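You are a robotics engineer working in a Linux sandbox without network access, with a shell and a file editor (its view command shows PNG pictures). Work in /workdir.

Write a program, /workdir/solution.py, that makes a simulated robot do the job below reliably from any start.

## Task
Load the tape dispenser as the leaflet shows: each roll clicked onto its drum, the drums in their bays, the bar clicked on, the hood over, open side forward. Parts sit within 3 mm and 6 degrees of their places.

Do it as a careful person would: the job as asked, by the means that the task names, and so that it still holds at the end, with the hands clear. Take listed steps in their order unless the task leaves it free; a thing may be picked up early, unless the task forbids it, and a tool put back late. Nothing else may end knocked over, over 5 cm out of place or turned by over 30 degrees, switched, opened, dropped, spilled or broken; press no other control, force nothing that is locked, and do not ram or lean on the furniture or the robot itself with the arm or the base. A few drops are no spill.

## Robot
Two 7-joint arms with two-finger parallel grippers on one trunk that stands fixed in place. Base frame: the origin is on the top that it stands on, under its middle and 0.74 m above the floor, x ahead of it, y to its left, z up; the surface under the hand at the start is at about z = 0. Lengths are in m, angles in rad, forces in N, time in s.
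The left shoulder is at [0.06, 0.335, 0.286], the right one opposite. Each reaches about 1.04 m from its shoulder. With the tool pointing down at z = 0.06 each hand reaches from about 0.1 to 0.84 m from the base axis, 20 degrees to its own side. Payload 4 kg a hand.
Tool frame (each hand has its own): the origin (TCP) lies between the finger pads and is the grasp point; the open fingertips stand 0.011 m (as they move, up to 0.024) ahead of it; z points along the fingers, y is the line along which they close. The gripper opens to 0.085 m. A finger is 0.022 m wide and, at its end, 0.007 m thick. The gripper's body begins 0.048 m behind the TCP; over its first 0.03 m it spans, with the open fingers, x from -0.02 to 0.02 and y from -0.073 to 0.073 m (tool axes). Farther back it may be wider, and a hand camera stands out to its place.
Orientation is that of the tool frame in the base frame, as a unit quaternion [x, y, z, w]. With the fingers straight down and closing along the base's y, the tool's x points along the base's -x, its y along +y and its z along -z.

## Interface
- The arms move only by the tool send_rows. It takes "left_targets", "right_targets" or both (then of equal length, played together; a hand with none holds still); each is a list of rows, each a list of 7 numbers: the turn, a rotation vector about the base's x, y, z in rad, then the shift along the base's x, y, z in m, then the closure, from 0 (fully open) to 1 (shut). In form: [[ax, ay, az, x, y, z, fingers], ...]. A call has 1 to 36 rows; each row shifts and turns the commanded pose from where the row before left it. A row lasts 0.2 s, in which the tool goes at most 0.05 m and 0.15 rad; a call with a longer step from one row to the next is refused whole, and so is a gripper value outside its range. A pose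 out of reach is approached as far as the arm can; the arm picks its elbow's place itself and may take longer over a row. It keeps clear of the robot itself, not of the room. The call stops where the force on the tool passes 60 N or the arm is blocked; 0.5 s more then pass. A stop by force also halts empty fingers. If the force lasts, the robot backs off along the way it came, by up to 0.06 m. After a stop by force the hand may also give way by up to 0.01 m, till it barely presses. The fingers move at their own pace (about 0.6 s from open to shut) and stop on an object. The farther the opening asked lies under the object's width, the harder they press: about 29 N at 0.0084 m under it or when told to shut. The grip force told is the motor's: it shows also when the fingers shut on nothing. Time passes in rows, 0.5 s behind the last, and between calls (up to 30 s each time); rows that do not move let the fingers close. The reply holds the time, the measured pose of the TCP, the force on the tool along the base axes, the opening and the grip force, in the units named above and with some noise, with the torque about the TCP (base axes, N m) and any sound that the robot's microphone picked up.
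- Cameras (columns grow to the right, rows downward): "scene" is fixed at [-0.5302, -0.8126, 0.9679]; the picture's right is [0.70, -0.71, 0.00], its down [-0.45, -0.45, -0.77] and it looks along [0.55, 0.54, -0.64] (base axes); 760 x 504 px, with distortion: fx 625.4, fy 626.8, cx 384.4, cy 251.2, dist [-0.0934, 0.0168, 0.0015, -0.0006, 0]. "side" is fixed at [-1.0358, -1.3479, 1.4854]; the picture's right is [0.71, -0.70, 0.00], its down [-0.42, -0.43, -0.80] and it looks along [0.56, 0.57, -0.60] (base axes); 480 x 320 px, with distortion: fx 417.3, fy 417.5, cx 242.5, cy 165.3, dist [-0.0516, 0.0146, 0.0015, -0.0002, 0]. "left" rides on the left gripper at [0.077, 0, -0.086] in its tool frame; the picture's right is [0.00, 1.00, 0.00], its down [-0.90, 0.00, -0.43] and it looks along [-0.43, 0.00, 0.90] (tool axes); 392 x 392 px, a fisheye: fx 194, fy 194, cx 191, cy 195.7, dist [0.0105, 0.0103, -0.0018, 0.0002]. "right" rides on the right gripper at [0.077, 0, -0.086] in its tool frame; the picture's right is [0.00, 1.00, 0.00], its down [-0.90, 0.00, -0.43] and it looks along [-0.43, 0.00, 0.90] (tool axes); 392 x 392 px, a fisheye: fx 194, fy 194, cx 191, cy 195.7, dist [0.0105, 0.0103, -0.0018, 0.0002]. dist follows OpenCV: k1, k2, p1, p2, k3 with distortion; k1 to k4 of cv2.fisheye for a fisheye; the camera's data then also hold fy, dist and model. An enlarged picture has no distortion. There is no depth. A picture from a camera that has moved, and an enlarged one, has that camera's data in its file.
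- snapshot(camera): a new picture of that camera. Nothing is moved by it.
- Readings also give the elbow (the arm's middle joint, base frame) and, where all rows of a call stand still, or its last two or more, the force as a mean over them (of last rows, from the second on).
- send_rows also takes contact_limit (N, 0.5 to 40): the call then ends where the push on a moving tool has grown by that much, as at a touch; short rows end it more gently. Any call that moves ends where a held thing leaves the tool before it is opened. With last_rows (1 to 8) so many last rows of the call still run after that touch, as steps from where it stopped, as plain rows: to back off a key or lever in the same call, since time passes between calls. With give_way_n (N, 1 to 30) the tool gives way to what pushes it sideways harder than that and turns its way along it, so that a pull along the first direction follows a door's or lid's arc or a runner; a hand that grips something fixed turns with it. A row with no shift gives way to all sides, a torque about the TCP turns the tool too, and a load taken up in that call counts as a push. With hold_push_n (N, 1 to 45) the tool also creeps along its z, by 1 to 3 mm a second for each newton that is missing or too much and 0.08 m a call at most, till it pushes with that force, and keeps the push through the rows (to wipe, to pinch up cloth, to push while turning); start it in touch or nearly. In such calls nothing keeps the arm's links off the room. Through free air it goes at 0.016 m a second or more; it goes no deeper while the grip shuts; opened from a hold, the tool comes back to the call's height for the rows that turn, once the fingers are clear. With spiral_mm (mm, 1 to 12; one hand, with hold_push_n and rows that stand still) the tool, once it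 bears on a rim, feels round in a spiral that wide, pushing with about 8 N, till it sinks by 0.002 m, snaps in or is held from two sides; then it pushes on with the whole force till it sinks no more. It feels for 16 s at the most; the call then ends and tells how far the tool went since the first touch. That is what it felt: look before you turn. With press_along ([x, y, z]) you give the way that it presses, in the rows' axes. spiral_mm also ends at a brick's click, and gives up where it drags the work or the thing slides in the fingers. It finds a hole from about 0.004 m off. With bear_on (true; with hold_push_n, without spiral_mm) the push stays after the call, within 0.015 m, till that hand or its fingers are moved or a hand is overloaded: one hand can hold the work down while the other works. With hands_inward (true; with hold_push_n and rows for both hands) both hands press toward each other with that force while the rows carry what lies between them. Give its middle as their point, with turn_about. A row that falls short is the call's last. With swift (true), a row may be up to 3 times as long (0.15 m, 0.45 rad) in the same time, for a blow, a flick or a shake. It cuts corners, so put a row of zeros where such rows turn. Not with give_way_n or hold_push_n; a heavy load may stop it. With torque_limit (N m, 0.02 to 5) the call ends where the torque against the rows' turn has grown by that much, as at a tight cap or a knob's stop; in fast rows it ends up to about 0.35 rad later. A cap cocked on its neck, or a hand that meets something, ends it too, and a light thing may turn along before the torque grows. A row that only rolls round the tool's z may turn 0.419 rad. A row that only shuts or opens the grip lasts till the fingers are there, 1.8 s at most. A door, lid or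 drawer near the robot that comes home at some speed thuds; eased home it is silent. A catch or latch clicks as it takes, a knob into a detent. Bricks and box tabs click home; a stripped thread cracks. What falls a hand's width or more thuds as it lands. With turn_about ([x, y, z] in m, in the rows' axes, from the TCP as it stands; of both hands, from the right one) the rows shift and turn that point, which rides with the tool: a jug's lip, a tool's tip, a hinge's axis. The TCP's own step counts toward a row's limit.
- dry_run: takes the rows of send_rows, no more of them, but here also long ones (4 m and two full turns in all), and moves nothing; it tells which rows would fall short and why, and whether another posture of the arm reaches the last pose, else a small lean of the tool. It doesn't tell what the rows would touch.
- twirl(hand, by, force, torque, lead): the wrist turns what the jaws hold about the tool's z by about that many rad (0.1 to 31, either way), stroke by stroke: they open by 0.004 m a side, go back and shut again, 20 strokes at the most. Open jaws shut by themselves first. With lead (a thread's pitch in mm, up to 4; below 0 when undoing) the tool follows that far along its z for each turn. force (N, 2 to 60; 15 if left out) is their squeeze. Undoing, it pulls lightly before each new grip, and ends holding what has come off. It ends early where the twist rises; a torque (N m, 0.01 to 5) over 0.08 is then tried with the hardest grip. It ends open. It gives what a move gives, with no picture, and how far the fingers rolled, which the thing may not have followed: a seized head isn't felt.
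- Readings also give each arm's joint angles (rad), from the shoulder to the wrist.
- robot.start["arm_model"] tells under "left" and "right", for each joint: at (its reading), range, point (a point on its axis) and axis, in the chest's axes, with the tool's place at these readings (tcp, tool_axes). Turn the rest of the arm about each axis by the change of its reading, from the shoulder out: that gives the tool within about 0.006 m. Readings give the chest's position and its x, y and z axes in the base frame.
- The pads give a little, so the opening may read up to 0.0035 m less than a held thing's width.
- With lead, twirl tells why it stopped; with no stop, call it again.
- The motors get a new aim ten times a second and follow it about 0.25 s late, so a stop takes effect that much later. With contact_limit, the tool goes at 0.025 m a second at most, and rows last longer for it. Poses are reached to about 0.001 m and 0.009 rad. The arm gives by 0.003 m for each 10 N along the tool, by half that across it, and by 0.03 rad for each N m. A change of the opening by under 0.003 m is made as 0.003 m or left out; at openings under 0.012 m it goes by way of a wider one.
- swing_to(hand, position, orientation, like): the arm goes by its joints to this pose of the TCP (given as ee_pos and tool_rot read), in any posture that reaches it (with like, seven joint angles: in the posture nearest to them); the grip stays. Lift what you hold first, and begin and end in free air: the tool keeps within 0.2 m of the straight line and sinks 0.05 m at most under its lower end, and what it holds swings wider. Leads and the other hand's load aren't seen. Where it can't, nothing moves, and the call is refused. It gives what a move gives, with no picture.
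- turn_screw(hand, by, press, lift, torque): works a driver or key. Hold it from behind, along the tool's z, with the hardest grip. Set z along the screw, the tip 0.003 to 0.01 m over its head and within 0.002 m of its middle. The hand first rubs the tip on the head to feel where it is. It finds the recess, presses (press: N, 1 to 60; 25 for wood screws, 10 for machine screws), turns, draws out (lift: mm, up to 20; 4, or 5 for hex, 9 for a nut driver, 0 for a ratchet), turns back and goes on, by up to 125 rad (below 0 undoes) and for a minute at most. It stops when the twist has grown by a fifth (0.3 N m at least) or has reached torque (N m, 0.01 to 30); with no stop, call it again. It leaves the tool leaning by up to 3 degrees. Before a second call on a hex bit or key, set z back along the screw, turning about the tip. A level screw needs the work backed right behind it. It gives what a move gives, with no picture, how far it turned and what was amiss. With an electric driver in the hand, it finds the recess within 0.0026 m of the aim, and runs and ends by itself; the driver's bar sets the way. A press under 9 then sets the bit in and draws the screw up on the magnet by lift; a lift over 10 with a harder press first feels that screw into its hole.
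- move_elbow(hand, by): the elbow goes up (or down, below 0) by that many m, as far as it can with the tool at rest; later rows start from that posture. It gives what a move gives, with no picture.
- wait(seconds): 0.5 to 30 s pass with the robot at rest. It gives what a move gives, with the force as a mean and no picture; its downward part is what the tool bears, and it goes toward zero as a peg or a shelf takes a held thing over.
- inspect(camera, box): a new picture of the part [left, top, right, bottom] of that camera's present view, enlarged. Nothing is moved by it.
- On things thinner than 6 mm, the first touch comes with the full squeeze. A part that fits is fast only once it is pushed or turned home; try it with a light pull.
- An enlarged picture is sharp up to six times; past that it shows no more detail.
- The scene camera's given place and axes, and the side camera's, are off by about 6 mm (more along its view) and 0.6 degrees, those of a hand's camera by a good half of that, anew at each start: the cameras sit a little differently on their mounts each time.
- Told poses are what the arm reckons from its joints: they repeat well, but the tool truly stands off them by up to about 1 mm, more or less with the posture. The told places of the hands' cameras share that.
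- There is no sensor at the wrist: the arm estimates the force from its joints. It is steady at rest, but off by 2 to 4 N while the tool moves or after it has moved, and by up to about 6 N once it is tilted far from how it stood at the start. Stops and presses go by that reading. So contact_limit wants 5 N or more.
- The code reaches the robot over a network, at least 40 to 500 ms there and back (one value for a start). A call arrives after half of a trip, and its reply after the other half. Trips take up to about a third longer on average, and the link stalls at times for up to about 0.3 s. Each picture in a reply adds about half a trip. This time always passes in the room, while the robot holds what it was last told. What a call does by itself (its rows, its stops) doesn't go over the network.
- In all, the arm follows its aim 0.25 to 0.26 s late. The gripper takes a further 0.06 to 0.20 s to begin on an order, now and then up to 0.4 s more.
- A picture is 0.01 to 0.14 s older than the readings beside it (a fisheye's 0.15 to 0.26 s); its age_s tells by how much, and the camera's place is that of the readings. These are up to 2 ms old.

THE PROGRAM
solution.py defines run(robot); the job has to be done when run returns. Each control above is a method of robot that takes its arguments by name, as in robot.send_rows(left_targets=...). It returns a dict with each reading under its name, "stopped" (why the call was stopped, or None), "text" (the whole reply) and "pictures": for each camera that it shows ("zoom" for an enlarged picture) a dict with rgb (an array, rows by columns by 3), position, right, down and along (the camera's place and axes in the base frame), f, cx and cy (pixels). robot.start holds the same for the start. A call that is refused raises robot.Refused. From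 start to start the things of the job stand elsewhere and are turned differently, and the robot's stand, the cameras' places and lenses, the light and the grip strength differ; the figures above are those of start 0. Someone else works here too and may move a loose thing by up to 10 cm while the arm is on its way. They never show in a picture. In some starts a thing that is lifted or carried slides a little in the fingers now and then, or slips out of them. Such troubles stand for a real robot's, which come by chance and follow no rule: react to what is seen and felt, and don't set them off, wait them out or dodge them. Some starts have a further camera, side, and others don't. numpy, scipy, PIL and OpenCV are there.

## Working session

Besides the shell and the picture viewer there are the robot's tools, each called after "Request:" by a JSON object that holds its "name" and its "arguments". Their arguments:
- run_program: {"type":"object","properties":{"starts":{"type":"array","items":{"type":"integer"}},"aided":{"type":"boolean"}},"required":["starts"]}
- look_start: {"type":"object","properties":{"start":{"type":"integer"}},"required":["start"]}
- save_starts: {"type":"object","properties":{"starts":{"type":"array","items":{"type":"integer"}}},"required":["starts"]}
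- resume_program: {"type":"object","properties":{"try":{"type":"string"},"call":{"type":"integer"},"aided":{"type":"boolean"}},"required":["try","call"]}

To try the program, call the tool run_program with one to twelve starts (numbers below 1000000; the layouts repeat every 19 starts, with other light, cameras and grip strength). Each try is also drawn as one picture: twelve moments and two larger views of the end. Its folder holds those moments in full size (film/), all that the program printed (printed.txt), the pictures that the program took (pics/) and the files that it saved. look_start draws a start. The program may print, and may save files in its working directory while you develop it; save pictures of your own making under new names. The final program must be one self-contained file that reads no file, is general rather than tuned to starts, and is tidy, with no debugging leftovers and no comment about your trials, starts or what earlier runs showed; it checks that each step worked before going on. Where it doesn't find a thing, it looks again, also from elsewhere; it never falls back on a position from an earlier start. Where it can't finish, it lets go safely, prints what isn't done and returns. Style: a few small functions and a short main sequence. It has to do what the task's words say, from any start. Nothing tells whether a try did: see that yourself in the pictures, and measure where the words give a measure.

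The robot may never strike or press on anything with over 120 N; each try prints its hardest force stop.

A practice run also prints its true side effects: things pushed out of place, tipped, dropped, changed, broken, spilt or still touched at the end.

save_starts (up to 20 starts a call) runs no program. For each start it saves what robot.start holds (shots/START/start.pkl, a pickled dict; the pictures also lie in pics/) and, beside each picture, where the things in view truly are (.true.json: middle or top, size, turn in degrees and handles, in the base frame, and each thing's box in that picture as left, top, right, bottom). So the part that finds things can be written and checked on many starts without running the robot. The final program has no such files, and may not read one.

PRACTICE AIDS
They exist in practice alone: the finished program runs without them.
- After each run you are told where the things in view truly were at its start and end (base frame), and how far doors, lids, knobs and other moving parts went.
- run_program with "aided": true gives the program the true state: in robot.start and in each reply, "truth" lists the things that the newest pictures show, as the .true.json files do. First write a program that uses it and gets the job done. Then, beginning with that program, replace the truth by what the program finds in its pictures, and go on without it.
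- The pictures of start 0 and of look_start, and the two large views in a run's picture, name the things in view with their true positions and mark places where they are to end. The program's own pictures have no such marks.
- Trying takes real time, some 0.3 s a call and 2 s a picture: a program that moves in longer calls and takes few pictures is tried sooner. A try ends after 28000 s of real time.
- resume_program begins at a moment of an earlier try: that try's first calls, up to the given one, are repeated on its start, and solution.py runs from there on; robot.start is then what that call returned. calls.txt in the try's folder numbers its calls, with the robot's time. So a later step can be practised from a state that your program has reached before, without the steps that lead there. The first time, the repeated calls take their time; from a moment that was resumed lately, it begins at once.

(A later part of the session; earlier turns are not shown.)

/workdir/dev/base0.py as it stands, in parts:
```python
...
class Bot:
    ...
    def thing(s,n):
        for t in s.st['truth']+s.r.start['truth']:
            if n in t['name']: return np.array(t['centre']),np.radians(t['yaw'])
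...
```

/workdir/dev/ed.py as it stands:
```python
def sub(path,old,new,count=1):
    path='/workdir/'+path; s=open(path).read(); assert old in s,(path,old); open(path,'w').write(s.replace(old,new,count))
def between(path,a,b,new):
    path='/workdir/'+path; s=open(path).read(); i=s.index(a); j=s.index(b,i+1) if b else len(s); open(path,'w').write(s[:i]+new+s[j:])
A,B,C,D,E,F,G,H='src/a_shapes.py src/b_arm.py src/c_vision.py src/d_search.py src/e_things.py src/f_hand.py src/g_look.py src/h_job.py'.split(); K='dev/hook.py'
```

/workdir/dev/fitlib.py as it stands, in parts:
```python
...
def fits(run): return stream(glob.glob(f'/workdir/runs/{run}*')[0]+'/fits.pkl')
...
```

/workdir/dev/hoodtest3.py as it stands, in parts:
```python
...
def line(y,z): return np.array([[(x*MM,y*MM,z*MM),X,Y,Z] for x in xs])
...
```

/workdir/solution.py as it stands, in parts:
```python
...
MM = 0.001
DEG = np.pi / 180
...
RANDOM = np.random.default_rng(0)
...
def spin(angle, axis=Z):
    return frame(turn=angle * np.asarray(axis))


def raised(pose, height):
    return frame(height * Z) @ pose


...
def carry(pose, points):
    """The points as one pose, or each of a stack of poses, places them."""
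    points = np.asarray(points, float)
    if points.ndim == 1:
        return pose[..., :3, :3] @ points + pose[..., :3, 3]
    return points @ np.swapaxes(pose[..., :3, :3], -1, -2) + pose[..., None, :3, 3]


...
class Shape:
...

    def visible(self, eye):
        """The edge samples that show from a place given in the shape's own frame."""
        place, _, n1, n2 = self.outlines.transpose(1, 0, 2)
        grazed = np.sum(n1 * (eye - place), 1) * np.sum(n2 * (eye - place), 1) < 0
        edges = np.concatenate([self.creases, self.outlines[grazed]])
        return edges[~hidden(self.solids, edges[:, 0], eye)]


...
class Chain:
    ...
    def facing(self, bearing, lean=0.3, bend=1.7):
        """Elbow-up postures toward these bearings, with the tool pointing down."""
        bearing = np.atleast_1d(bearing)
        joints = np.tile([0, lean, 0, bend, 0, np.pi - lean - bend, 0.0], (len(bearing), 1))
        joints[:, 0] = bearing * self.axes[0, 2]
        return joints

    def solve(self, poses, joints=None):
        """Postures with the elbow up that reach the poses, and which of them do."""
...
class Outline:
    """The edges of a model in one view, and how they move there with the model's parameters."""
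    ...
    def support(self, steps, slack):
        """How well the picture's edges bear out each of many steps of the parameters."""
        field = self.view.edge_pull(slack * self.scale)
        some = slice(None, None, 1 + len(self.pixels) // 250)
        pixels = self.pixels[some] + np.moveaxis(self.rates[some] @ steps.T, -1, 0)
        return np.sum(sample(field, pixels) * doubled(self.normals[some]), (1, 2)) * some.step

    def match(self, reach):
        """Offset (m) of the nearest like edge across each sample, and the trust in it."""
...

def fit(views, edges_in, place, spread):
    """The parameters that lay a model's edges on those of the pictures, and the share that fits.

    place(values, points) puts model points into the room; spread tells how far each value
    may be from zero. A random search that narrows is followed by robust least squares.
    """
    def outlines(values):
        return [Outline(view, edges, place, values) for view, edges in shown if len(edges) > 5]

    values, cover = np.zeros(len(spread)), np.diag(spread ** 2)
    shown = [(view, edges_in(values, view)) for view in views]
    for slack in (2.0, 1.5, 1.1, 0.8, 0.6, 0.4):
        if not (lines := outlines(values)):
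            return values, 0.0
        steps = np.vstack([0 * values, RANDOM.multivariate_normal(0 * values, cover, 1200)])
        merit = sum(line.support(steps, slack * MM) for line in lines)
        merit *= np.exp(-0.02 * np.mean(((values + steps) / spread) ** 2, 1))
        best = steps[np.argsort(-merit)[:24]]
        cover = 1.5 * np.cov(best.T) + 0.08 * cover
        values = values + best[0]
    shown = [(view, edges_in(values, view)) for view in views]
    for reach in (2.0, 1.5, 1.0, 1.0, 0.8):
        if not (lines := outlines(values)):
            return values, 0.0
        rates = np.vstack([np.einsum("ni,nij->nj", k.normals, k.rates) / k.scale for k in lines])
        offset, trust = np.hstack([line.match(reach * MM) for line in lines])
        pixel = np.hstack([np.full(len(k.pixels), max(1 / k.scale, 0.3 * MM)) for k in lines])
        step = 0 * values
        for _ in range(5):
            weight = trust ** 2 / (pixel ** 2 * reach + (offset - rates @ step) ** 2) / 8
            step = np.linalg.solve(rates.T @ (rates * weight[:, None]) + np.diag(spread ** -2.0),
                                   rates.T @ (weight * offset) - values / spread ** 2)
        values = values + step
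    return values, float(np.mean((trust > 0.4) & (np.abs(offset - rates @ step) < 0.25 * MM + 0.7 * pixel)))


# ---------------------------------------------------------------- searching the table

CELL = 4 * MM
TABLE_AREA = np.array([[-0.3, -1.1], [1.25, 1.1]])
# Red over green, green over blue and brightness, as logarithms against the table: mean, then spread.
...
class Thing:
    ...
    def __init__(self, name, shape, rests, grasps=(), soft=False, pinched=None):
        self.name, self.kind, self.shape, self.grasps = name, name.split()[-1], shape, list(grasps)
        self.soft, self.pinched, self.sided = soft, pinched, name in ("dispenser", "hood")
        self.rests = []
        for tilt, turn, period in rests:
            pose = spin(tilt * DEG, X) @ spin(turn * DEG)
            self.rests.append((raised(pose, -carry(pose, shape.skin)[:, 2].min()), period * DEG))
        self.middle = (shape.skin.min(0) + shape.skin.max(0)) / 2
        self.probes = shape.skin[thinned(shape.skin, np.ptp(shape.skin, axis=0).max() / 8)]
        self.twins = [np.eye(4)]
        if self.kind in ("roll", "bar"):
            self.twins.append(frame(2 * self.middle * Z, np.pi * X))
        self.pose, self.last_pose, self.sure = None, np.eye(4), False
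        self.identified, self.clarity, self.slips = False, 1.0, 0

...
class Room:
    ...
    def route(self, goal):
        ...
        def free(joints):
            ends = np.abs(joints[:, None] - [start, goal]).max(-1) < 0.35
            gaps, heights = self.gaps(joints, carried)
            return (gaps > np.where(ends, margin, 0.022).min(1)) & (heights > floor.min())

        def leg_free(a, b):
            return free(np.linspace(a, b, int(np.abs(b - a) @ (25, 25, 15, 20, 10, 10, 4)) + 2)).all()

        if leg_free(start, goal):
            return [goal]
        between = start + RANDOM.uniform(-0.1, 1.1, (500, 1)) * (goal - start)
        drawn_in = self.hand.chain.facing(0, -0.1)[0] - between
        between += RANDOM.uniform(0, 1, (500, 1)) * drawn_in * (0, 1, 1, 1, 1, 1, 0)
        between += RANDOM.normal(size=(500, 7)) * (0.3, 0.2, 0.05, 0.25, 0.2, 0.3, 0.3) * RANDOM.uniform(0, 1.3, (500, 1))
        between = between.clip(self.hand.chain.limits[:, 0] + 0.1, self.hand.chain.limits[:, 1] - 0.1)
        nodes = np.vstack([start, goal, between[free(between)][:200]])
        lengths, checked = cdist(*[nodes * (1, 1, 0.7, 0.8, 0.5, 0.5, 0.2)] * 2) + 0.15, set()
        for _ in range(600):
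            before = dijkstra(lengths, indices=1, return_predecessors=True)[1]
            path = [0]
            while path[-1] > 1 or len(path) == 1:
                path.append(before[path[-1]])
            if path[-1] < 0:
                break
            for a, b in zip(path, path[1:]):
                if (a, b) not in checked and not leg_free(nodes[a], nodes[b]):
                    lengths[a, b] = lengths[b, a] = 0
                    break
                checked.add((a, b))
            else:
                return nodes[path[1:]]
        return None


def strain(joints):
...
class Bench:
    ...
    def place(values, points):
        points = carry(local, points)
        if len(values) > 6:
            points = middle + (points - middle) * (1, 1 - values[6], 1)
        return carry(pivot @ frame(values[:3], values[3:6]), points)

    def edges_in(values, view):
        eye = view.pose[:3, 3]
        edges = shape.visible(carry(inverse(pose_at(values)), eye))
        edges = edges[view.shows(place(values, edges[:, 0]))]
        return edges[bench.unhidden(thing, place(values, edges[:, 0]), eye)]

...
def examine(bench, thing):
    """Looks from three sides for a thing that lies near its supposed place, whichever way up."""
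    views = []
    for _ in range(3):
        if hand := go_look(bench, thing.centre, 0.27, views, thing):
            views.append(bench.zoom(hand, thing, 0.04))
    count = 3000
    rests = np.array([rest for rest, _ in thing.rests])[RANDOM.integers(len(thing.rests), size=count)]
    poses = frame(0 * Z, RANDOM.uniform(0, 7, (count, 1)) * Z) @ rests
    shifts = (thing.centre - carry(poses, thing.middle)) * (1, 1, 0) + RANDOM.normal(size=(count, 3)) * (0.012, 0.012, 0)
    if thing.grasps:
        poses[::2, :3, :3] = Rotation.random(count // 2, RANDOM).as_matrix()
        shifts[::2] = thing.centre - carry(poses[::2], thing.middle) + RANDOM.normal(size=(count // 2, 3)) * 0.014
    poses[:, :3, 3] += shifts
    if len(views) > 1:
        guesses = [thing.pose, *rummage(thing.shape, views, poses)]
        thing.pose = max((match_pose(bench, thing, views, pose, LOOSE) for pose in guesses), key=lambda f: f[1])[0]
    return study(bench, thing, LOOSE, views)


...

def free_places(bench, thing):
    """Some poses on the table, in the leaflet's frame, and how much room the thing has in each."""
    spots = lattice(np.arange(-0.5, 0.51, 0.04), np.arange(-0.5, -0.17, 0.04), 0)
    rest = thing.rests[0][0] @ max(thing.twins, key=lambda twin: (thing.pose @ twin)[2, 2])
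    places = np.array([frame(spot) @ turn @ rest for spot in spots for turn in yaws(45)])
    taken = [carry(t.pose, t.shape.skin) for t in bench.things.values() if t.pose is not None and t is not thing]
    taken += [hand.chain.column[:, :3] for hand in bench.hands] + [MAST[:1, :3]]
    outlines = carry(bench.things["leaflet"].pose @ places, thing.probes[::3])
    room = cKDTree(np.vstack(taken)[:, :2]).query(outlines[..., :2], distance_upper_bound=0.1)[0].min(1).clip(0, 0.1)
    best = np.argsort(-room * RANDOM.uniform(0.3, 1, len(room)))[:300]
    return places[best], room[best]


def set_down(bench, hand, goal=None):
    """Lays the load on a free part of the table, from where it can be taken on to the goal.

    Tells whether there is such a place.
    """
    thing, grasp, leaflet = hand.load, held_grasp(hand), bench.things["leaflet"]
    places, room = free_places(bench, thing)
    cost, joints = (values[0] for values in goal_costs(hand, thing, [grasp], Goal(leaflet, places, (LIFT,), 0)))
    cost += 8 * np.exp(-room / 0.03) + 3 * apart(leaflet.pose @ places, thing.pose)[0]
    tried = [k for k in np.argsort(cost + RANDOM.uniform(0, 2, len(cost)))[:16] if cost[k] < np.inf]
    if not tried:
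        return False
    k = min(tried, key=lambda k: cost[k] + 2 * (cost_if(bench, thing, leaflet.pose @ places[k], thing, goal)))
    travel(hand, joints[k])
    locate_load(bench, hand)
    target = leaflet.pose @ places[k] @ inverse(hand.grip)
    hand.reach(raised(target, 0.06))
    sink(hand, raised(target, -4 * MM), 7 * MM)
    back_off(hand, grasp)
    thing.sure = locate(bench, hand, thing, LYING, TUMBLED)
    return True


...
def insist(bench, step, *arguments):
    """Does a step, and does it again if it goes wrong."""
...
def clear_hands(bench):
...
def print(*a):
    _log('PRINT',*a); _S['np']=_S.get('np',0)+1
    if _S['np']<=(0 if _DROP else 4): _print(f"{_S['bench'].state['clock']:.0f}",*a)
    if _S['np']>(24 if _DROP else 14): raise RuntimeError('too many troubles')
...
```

View /workdir/view/h3.png

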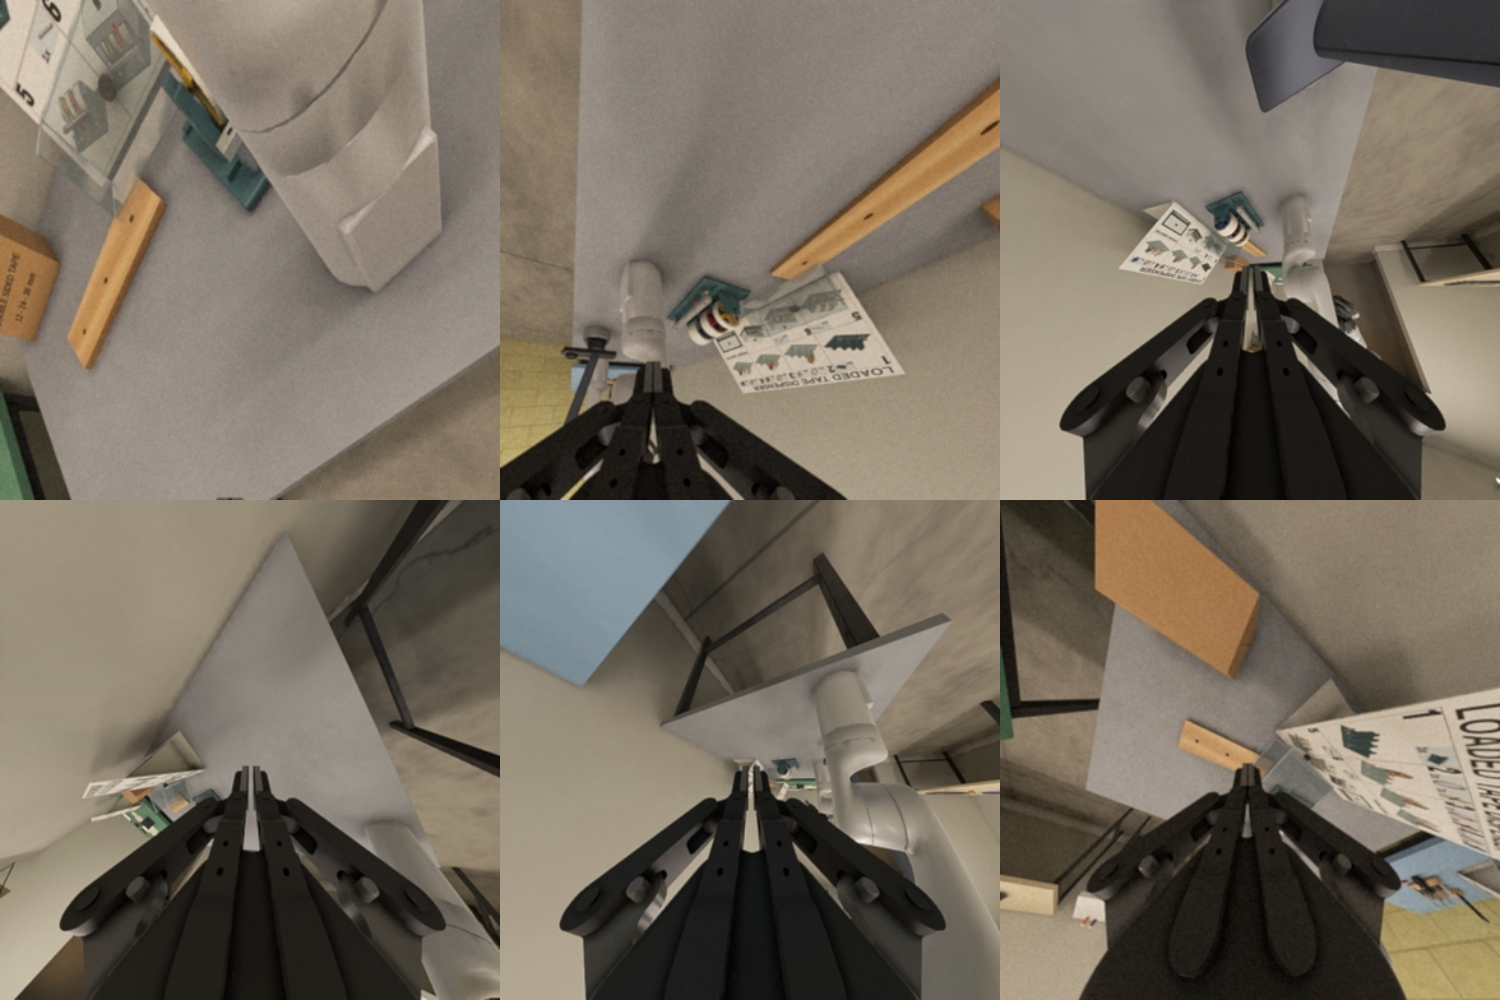

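```bash
cd /workdir; python3 - <<'EOF'
exec(open('/workdir/dev/ed.py').read())
sub(E,'''        self.rests = []
        for tilt, turn, period in rests:
            pose = spin(tilt * DEG, X) @ spin(turn * DEG)
            self.rests.append((raised(pose, -carry(pose, shape.skin)[:, 2].min()), period * DEG))
''','''        self.rests = [(shape.on_table(spin(tilt * DEG, X) @ spin(turn * DEG)), period * DEG)
                      for tilt, turn, period in rests]
''')
sub(A,'''    def visible(self, eye):''','''    def on_table(self, pose):
        return raised(pose, -carry(pose, self.skin)[:, 2].min())

    def visible(self, eye):''')
sub(H,'''def free_places(bench, thing):''','''def free_places(bench, thing, rest):''')
sub(H,'''    rest = thing.rests[0][0] @ max(thing.twins, key=lambda twin: (thing.pose @ twin)[2, 2])
''','')
sub(H,'''    places, room = free_places(bench, thing)
''','''    rest = thing.rests[0][0] @ max(thing.twins, key=lambda twin: (thing.pose @ twin)[2, 2])
    if goal is None and (rest @ grasp.tool)[2, 2] > -0.3:
        rest = thing.shape.on_table(spin(np.pi, X) @ hand.grip)
    places, room = free_places(bench, thing, rest)
''')
EOF
./mk.sh final; awk 'length>120{print FILENAME": "FNR": "length}' src/*.py; python3 -m pyflakes solution.py 2>&1 | head; python3 - <<'EOF'
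import re,ast
s=open('/workdir/solution.py').read(); t=ast.parse(s)
names=set()
for n in ast.walk(t):
    if isinstance(n,(ast.FunctionDef,ast.ClassDef)): names.add(n.name)
    if isinstance(n,ast.Name) and isinstance(n.ctx,ast.Store): names.add(n.id)
    if isinstance(n,ast.Attribute) and isinstance(n.ctx,ast.Store): names.add(n.attr)
    if isinstance(n,ast.arg): names.add(n.arg)
print([n for n in names if len(re.findall(r'\b'+n+r'\b',s))<2])
for f in ast.walk(t):
    if isinstance(f,ast.FunctionDef):
        loads={n.id for n in ast.walk(f) if isinstance(n,ast.Name) and isinstance(n.ctx,ast.Load)}
        st={n.id for n in ast.walk(f) if isinstance(n,ast.Name) and isinstance(n.ctx,ast.Store)}|{a.arg for a in f.args.args}
        u=st-loads-{'_','self'}
        if u: print(f.name,u)
        if f.end_lineno-f.lineno>30: print('long',f.name,f.end_lineno-f.lineno)
EOF
cat mk.sh
```

```text
1995 solution.py
src/f_hand.py: 204: 122
src/g_look.py: 259: 121
python3.13: No module named pyflakes
['run']
long fit 33
long route 40
#!/bin/bash
cd /workdir; if [ "$1" = final ]; then cat src/*.py > solution.py; else cat src/*.py dev/hook.py > solution.py; fi
if [ "$1" = drop ]; then sed -i "s/^#DROP/_DROP=lambda t: $2/" solution.py; fi
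python3 -m py_compile solution.py && (python3 -m pyflakes solution.py 2>/dev/null | head); wc -l solution.py
```

```bash
cd /workdir; python3 - <<'EOF'
exec(open('/workdir/dev/ed.py').read())
sub(F,'''        between = start + RANDOM.uniform(-0.1, 1.1, (500, 1)) * (goal - start)
        drawn_in = self.hand.chain.facing(0, -0.1)[0] - between
        between += RANDOM.uniform(0, 1, (500, 1)) * drawn_in * (0, 1, 1, 1, 1, 1, 0)
        between += RANDOM.normal(size=(500, 7)) * (0.3, 0.2, 0.05, 0.25, 0.2, 0.3, 0.3) * RANDOM.uniform(0, 1.3, (500, 1))
        between = between.clip(self.hand.chain.limits[:, 0] + 0.1, self.hand.chain.limits[:, 1] - 0.1)
        nodes = np.vstack([start, goal, between[free(between)][:200]])
        lengths, checked = cdist(*[nodes * (1, 1, 0.7, 0.8, 0.5, 0.5, 0.2)] * 2) + 0.15, set()
        for _ in range(600):
            before = dijkstra(lengths, indices=1, return_predecessors=True)[1]
            path = [0]
            while path[-1] > 1 or len(path) == 1:
                path.append(before[path[-1]])
            if path[-1] < 0:
                break
            for a, b in zip(path, path[1:]):
                if (a, b) not in checked and not leg_free(nodes[a], nodes[b]):
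                    lengths[a, b] = lengths[b, a] = 0
                    break
                checked.add((a, b))
            else:
                return nodes[path[1:]]
        return None

''','''        between = postures_between(self.hand.chain, start, goal)
        return shortest_way(np.vstack([start, goal, between[free(between)][:200]]), leg_free)


def postures_between(chain, start, goal, count=500):
    """Random postures about the way between two, with the arm more or less drawn in."""
    along, drawn_in, scatter = RANDOM.uniform((-0.1, 0, 0), (1.1, 1, 1.3), (count, 3)).T[..., None]
    joints = start + along * (goal - start)
    joints += drawn_in * (chain.facing(0, -0.1) - joints) * (0, 1, 1, 1, 1, 1, 0)
    joints += scatter * RANDOM.normal(size=(count, 7)) * (0.3, 0.2, 0.05, 0.25, 0.2, 0.3, 0.3)
    return joints.clip(chain.limits[:, 0] + 0.1, chain.limits[:, 1] - 0.1)


def shortest_way(postures, leg_free):
    """The postures that lead from the first to the second by free legs, if there are such."""
    lengths, checked = cdist(*[postures * (1, 1, 0.7, 0.8, 0.5, 0.5, 0.2)] * 2) + 0.15, set()
    for _ in range(600):
        before = dijkstra(lengths, indices=1, return_predecessors=True)[1]
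        path = [0]
        while path[-1] > 1 or len(path) == 1:
            path.append(before[path[-1]])
        if path[-1] < 0:
            break
        for a, b in zip(path, path[1:]):
            if (a, b) not in checked and not leg_free(postures[a], postures[b]):
                lengths[a, b] = lengths[b, a] = 0
                break
            checked.add((a, b))
        else:
            return postures[path[1:]]
    return None

''')
sub(G,'''    shifts = (thing.centre - carry(poses, thing.middle)) * (1, 1, 0) + RANDOM.normal(size=(count, 3)) * (0.012, 0.012, 0)
''','''    shifts = (thing.centre - carry(poses, thing.middle) + RANDOM.normal(size=(count, 3)) * 0.012) * (1, 1, 0)
''')
between(C,'def fit(views, edges_in, place, spread):',None,'''def fit(views, edges_in, place, spread):
    """The parameters that lay a model's edges on those of the pictures, and the share that fits.

    place(values, points) puts model points into the room; spread tells how far each value
    may be from zero. A random search that narrows is followed by robust least squares.
    """
    def outlines(values):
        return [Outline(view, edges, place, values) for view, edges in shown if len(edges) > 5]

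    values, cover = np.zeros(len(spread)), np.diag(spread ** 2)
    shown = [(view, edges_in(values, view)) for view in views]
    for slack in (2.0, 1.5, 1.1, 0.8, 0.6, 0.4):
        if not (lines := outlines(values)):
            return values, 0.0
        steps = np.vstack([0 * values, RANDOM.multivariate_normal(0 * values, cover, 1200)])
        merit = sum(line.support(steps, slack * MM) for line in lines)
        merit *= np.exp(-0.02 * np.mean(((values + steps) / spread) ** 2, 1))
        best = steps[np.argsort(-merit)[:24]]
        cover = 1.5 * np.cov(best.T) + 0.08 * cover
        values = values + best[0]
    shown = [(view, edges_in(values, view)) for view in views]
    for reach in (2.0, 1.5, 1.0, 1.0, 0.8):
        if not (lines := outlines(values)):
            return values, 0.0
        values, share = refine(lines, values, spread, reach)
    return values, share


def refine(lines, values, spread, reach):
    """Moves the outlines onto like edges within so many mm; gives the new values and the share that fits."""
    rates = np.vstack([np.einsum("ni,nij->nj", k.normals, k.rates) / k.scale for k in lines])
    offset, trust = np.hstack([line.match(reach * MM) for line in lines])
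    pixel = np.hstack([np.full(len(k.pixels), max(1 / k.scale, 0.3 * MM)) for k in lines])
    step = 0 * values
    for _ in range(5):
        weight = trust ** 2 / (pixel ** 2 * reach + (offset - rates @ step) ** 2) / 8
        step = np.linalg.solve(rates.T @ (rates * weight[:, None]) + np.diag(spread ** -2.0),
                               rates.T @ (weight * offset) - values / spread ** 2)
    return values + step, float(np.mean((trust > 0.4) & (np.abs(offset - rates @ step) < 0.25 * MM + 0.7 * pixel)))


''')
EOF
./mk.sh final; awk 'length>120{print FILENAME": "FNR": "length}' src/*.py; grep -n -B3 -A1 '^# ------' solution.py | grep -v '^--$' | cut -c1-60 | awk -F'[-:]' '{print}' | head -0; python3 - <<'EOF'
import re
s=open('/workdir/solution.py').read()
print([len(m.group(1)) for m in re.finditer(r'(\n+)# -----',s)], repr(s[-40:]))
EOF
cat > dev/body.py <<'EOF'
def body(b):
    bar=b.things['bar']; bar.pose=bar.pose@bar.twins[1]
    insist(b,fit_bar); clear_hands(b)
EOF
for r in 048_start76 048_start77 048_start83; do grep -m1 "pick bar" runs/$r/log.txt; done; python3 dev/res.py 048_start76 $(grep -m1 "pick bar" runs/048_start76/log.txt | awk '{print $1}') dev/body.py
```

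```text
2009 solution.py
[3, 3, 3, 3, 3, 3, 2, 3, 3, 3, 3] ' del steps[name]\n    clear_hands(bench)\n'
  653.2 pick bar
  755.9 pick bar
  815.7 pick bar
048_start76 call 340 at 653.2
```

```bash
cd /workdir; ls; cat dev/body.py; cat mk.sh; wc -l src/*.py solution.py
```

```text
__pycache__
dev
mk.sh
mont.py
pics
runs
shots
solution.py
src
start0
truth.py
view
def body(b):
    bar=b.things['bar']; bar.pose=bar.pose@bar.twins[1]
    insist(b,fit_bar); clear_hands(b)
#!/bin/bash
cd /workdir; if [ "$1" = final ]; then cat src/*.py > solution.py; else cat src/*.py dev/hook.py > solution.py; fi
if [ "$1" = drop ]; then sed -i "s/^#DROP/_DROP=lambda t: $2/" solution.py; fi
python3 -m py_compile solution.py && (python3 -m pyflakes solution.py 2>/dev/null | head); wc -l solution.py
   295 src/a_shapes.py
   112 src/b_arm.py
   163 src/c_vision.py
   138 src/d_search.py
   121 src/e_things.py
   281 src/f_hand.py
   400 src/g_look.py
   499 src/h_job.py
  2121 solution.py
  4130 total
```

Request:
{"name": "resume_program", "arguments": {"try": "048_start76", "call": 340, "aided": true}}

```text
start 76: the program ran to its end; ended at 812 s after 84 calls; force stops 0; side effects: none; picture: runs/049_start76/film.png
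truly, at the start (base frame, m): bench tape dispenser middle [0.244, -0.004, 0.042], turned 168.0 degrees; yellow drum middle [0.416, 0.412, 0.023], turned -105.0 degrees; red drum middle [0.389, 0.314, 0.029], turned -105.0 degrees; blue drum middle [0.362, 0.216, 0.035], turned -105.0 degrees; clear dust hood middle [0.394, -0.314, 0.068], turned -96.0 degrees; narrow tape roll middle [0.22, 0.457, 0.006], turned -78.0 degrees; medium tape roll middle [0.194, 0.219, 0.012], turned 33.0 degrees; wide tape roll middle [0.167, -0.235, 0.018], turned -107.0 degrees; tape rest bar middle [0.168, -0.464, 0.006], turned -44.0 degrees; leaflet middle [0.603, 0.048, 0.133], turned -93.0 degrees; loading board middle [0.389, 0.314, 0.007], turned -105.0 degrees
truly, at the end (base frame, m): bench tape dispenser middle [0.244, -0.004, 0.042], turned 168.0 degrees; yellow drum middle [0.299, -0.033, 0.07], turned -102.0 degrees; red drum middle [0.253, -0.022, 0.07], turned -102.0 degrees; blue drum middle [0.193, -0.009, 0.07], turned 78.0 degrees; clear dust hood middle [0.394, -0.314, 0.068], turned -96.0 degrees; narrow tape roll middle [0.299, -0.033, 0.07], turned -102.0 degrees; medium tape roll middle [0.253, -0.022, 0.07], turned 78.0 degrees; wide tape roll middle [0.193, -0.009, 0.07], turned 78.0 degrees; tape rest bar middle [0.259, 0.064, 0.058], turned -12.0 degrees; loading board middle [0.389, 0.314, 0.007], turned -105.0 degrees; leaflet middle [0.603, 0.048, 0.133], turned -93.0 degrees
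786 the bar didn't click, and is to be turned over; beginning the step anew
786 no way to carry the bar to its place; trying again
786 no way to carry the bar to its place; trying again
786 no way to carry the bar to its place; trying again
EXC RuntimeError('too many troubles')
troubles 15
```

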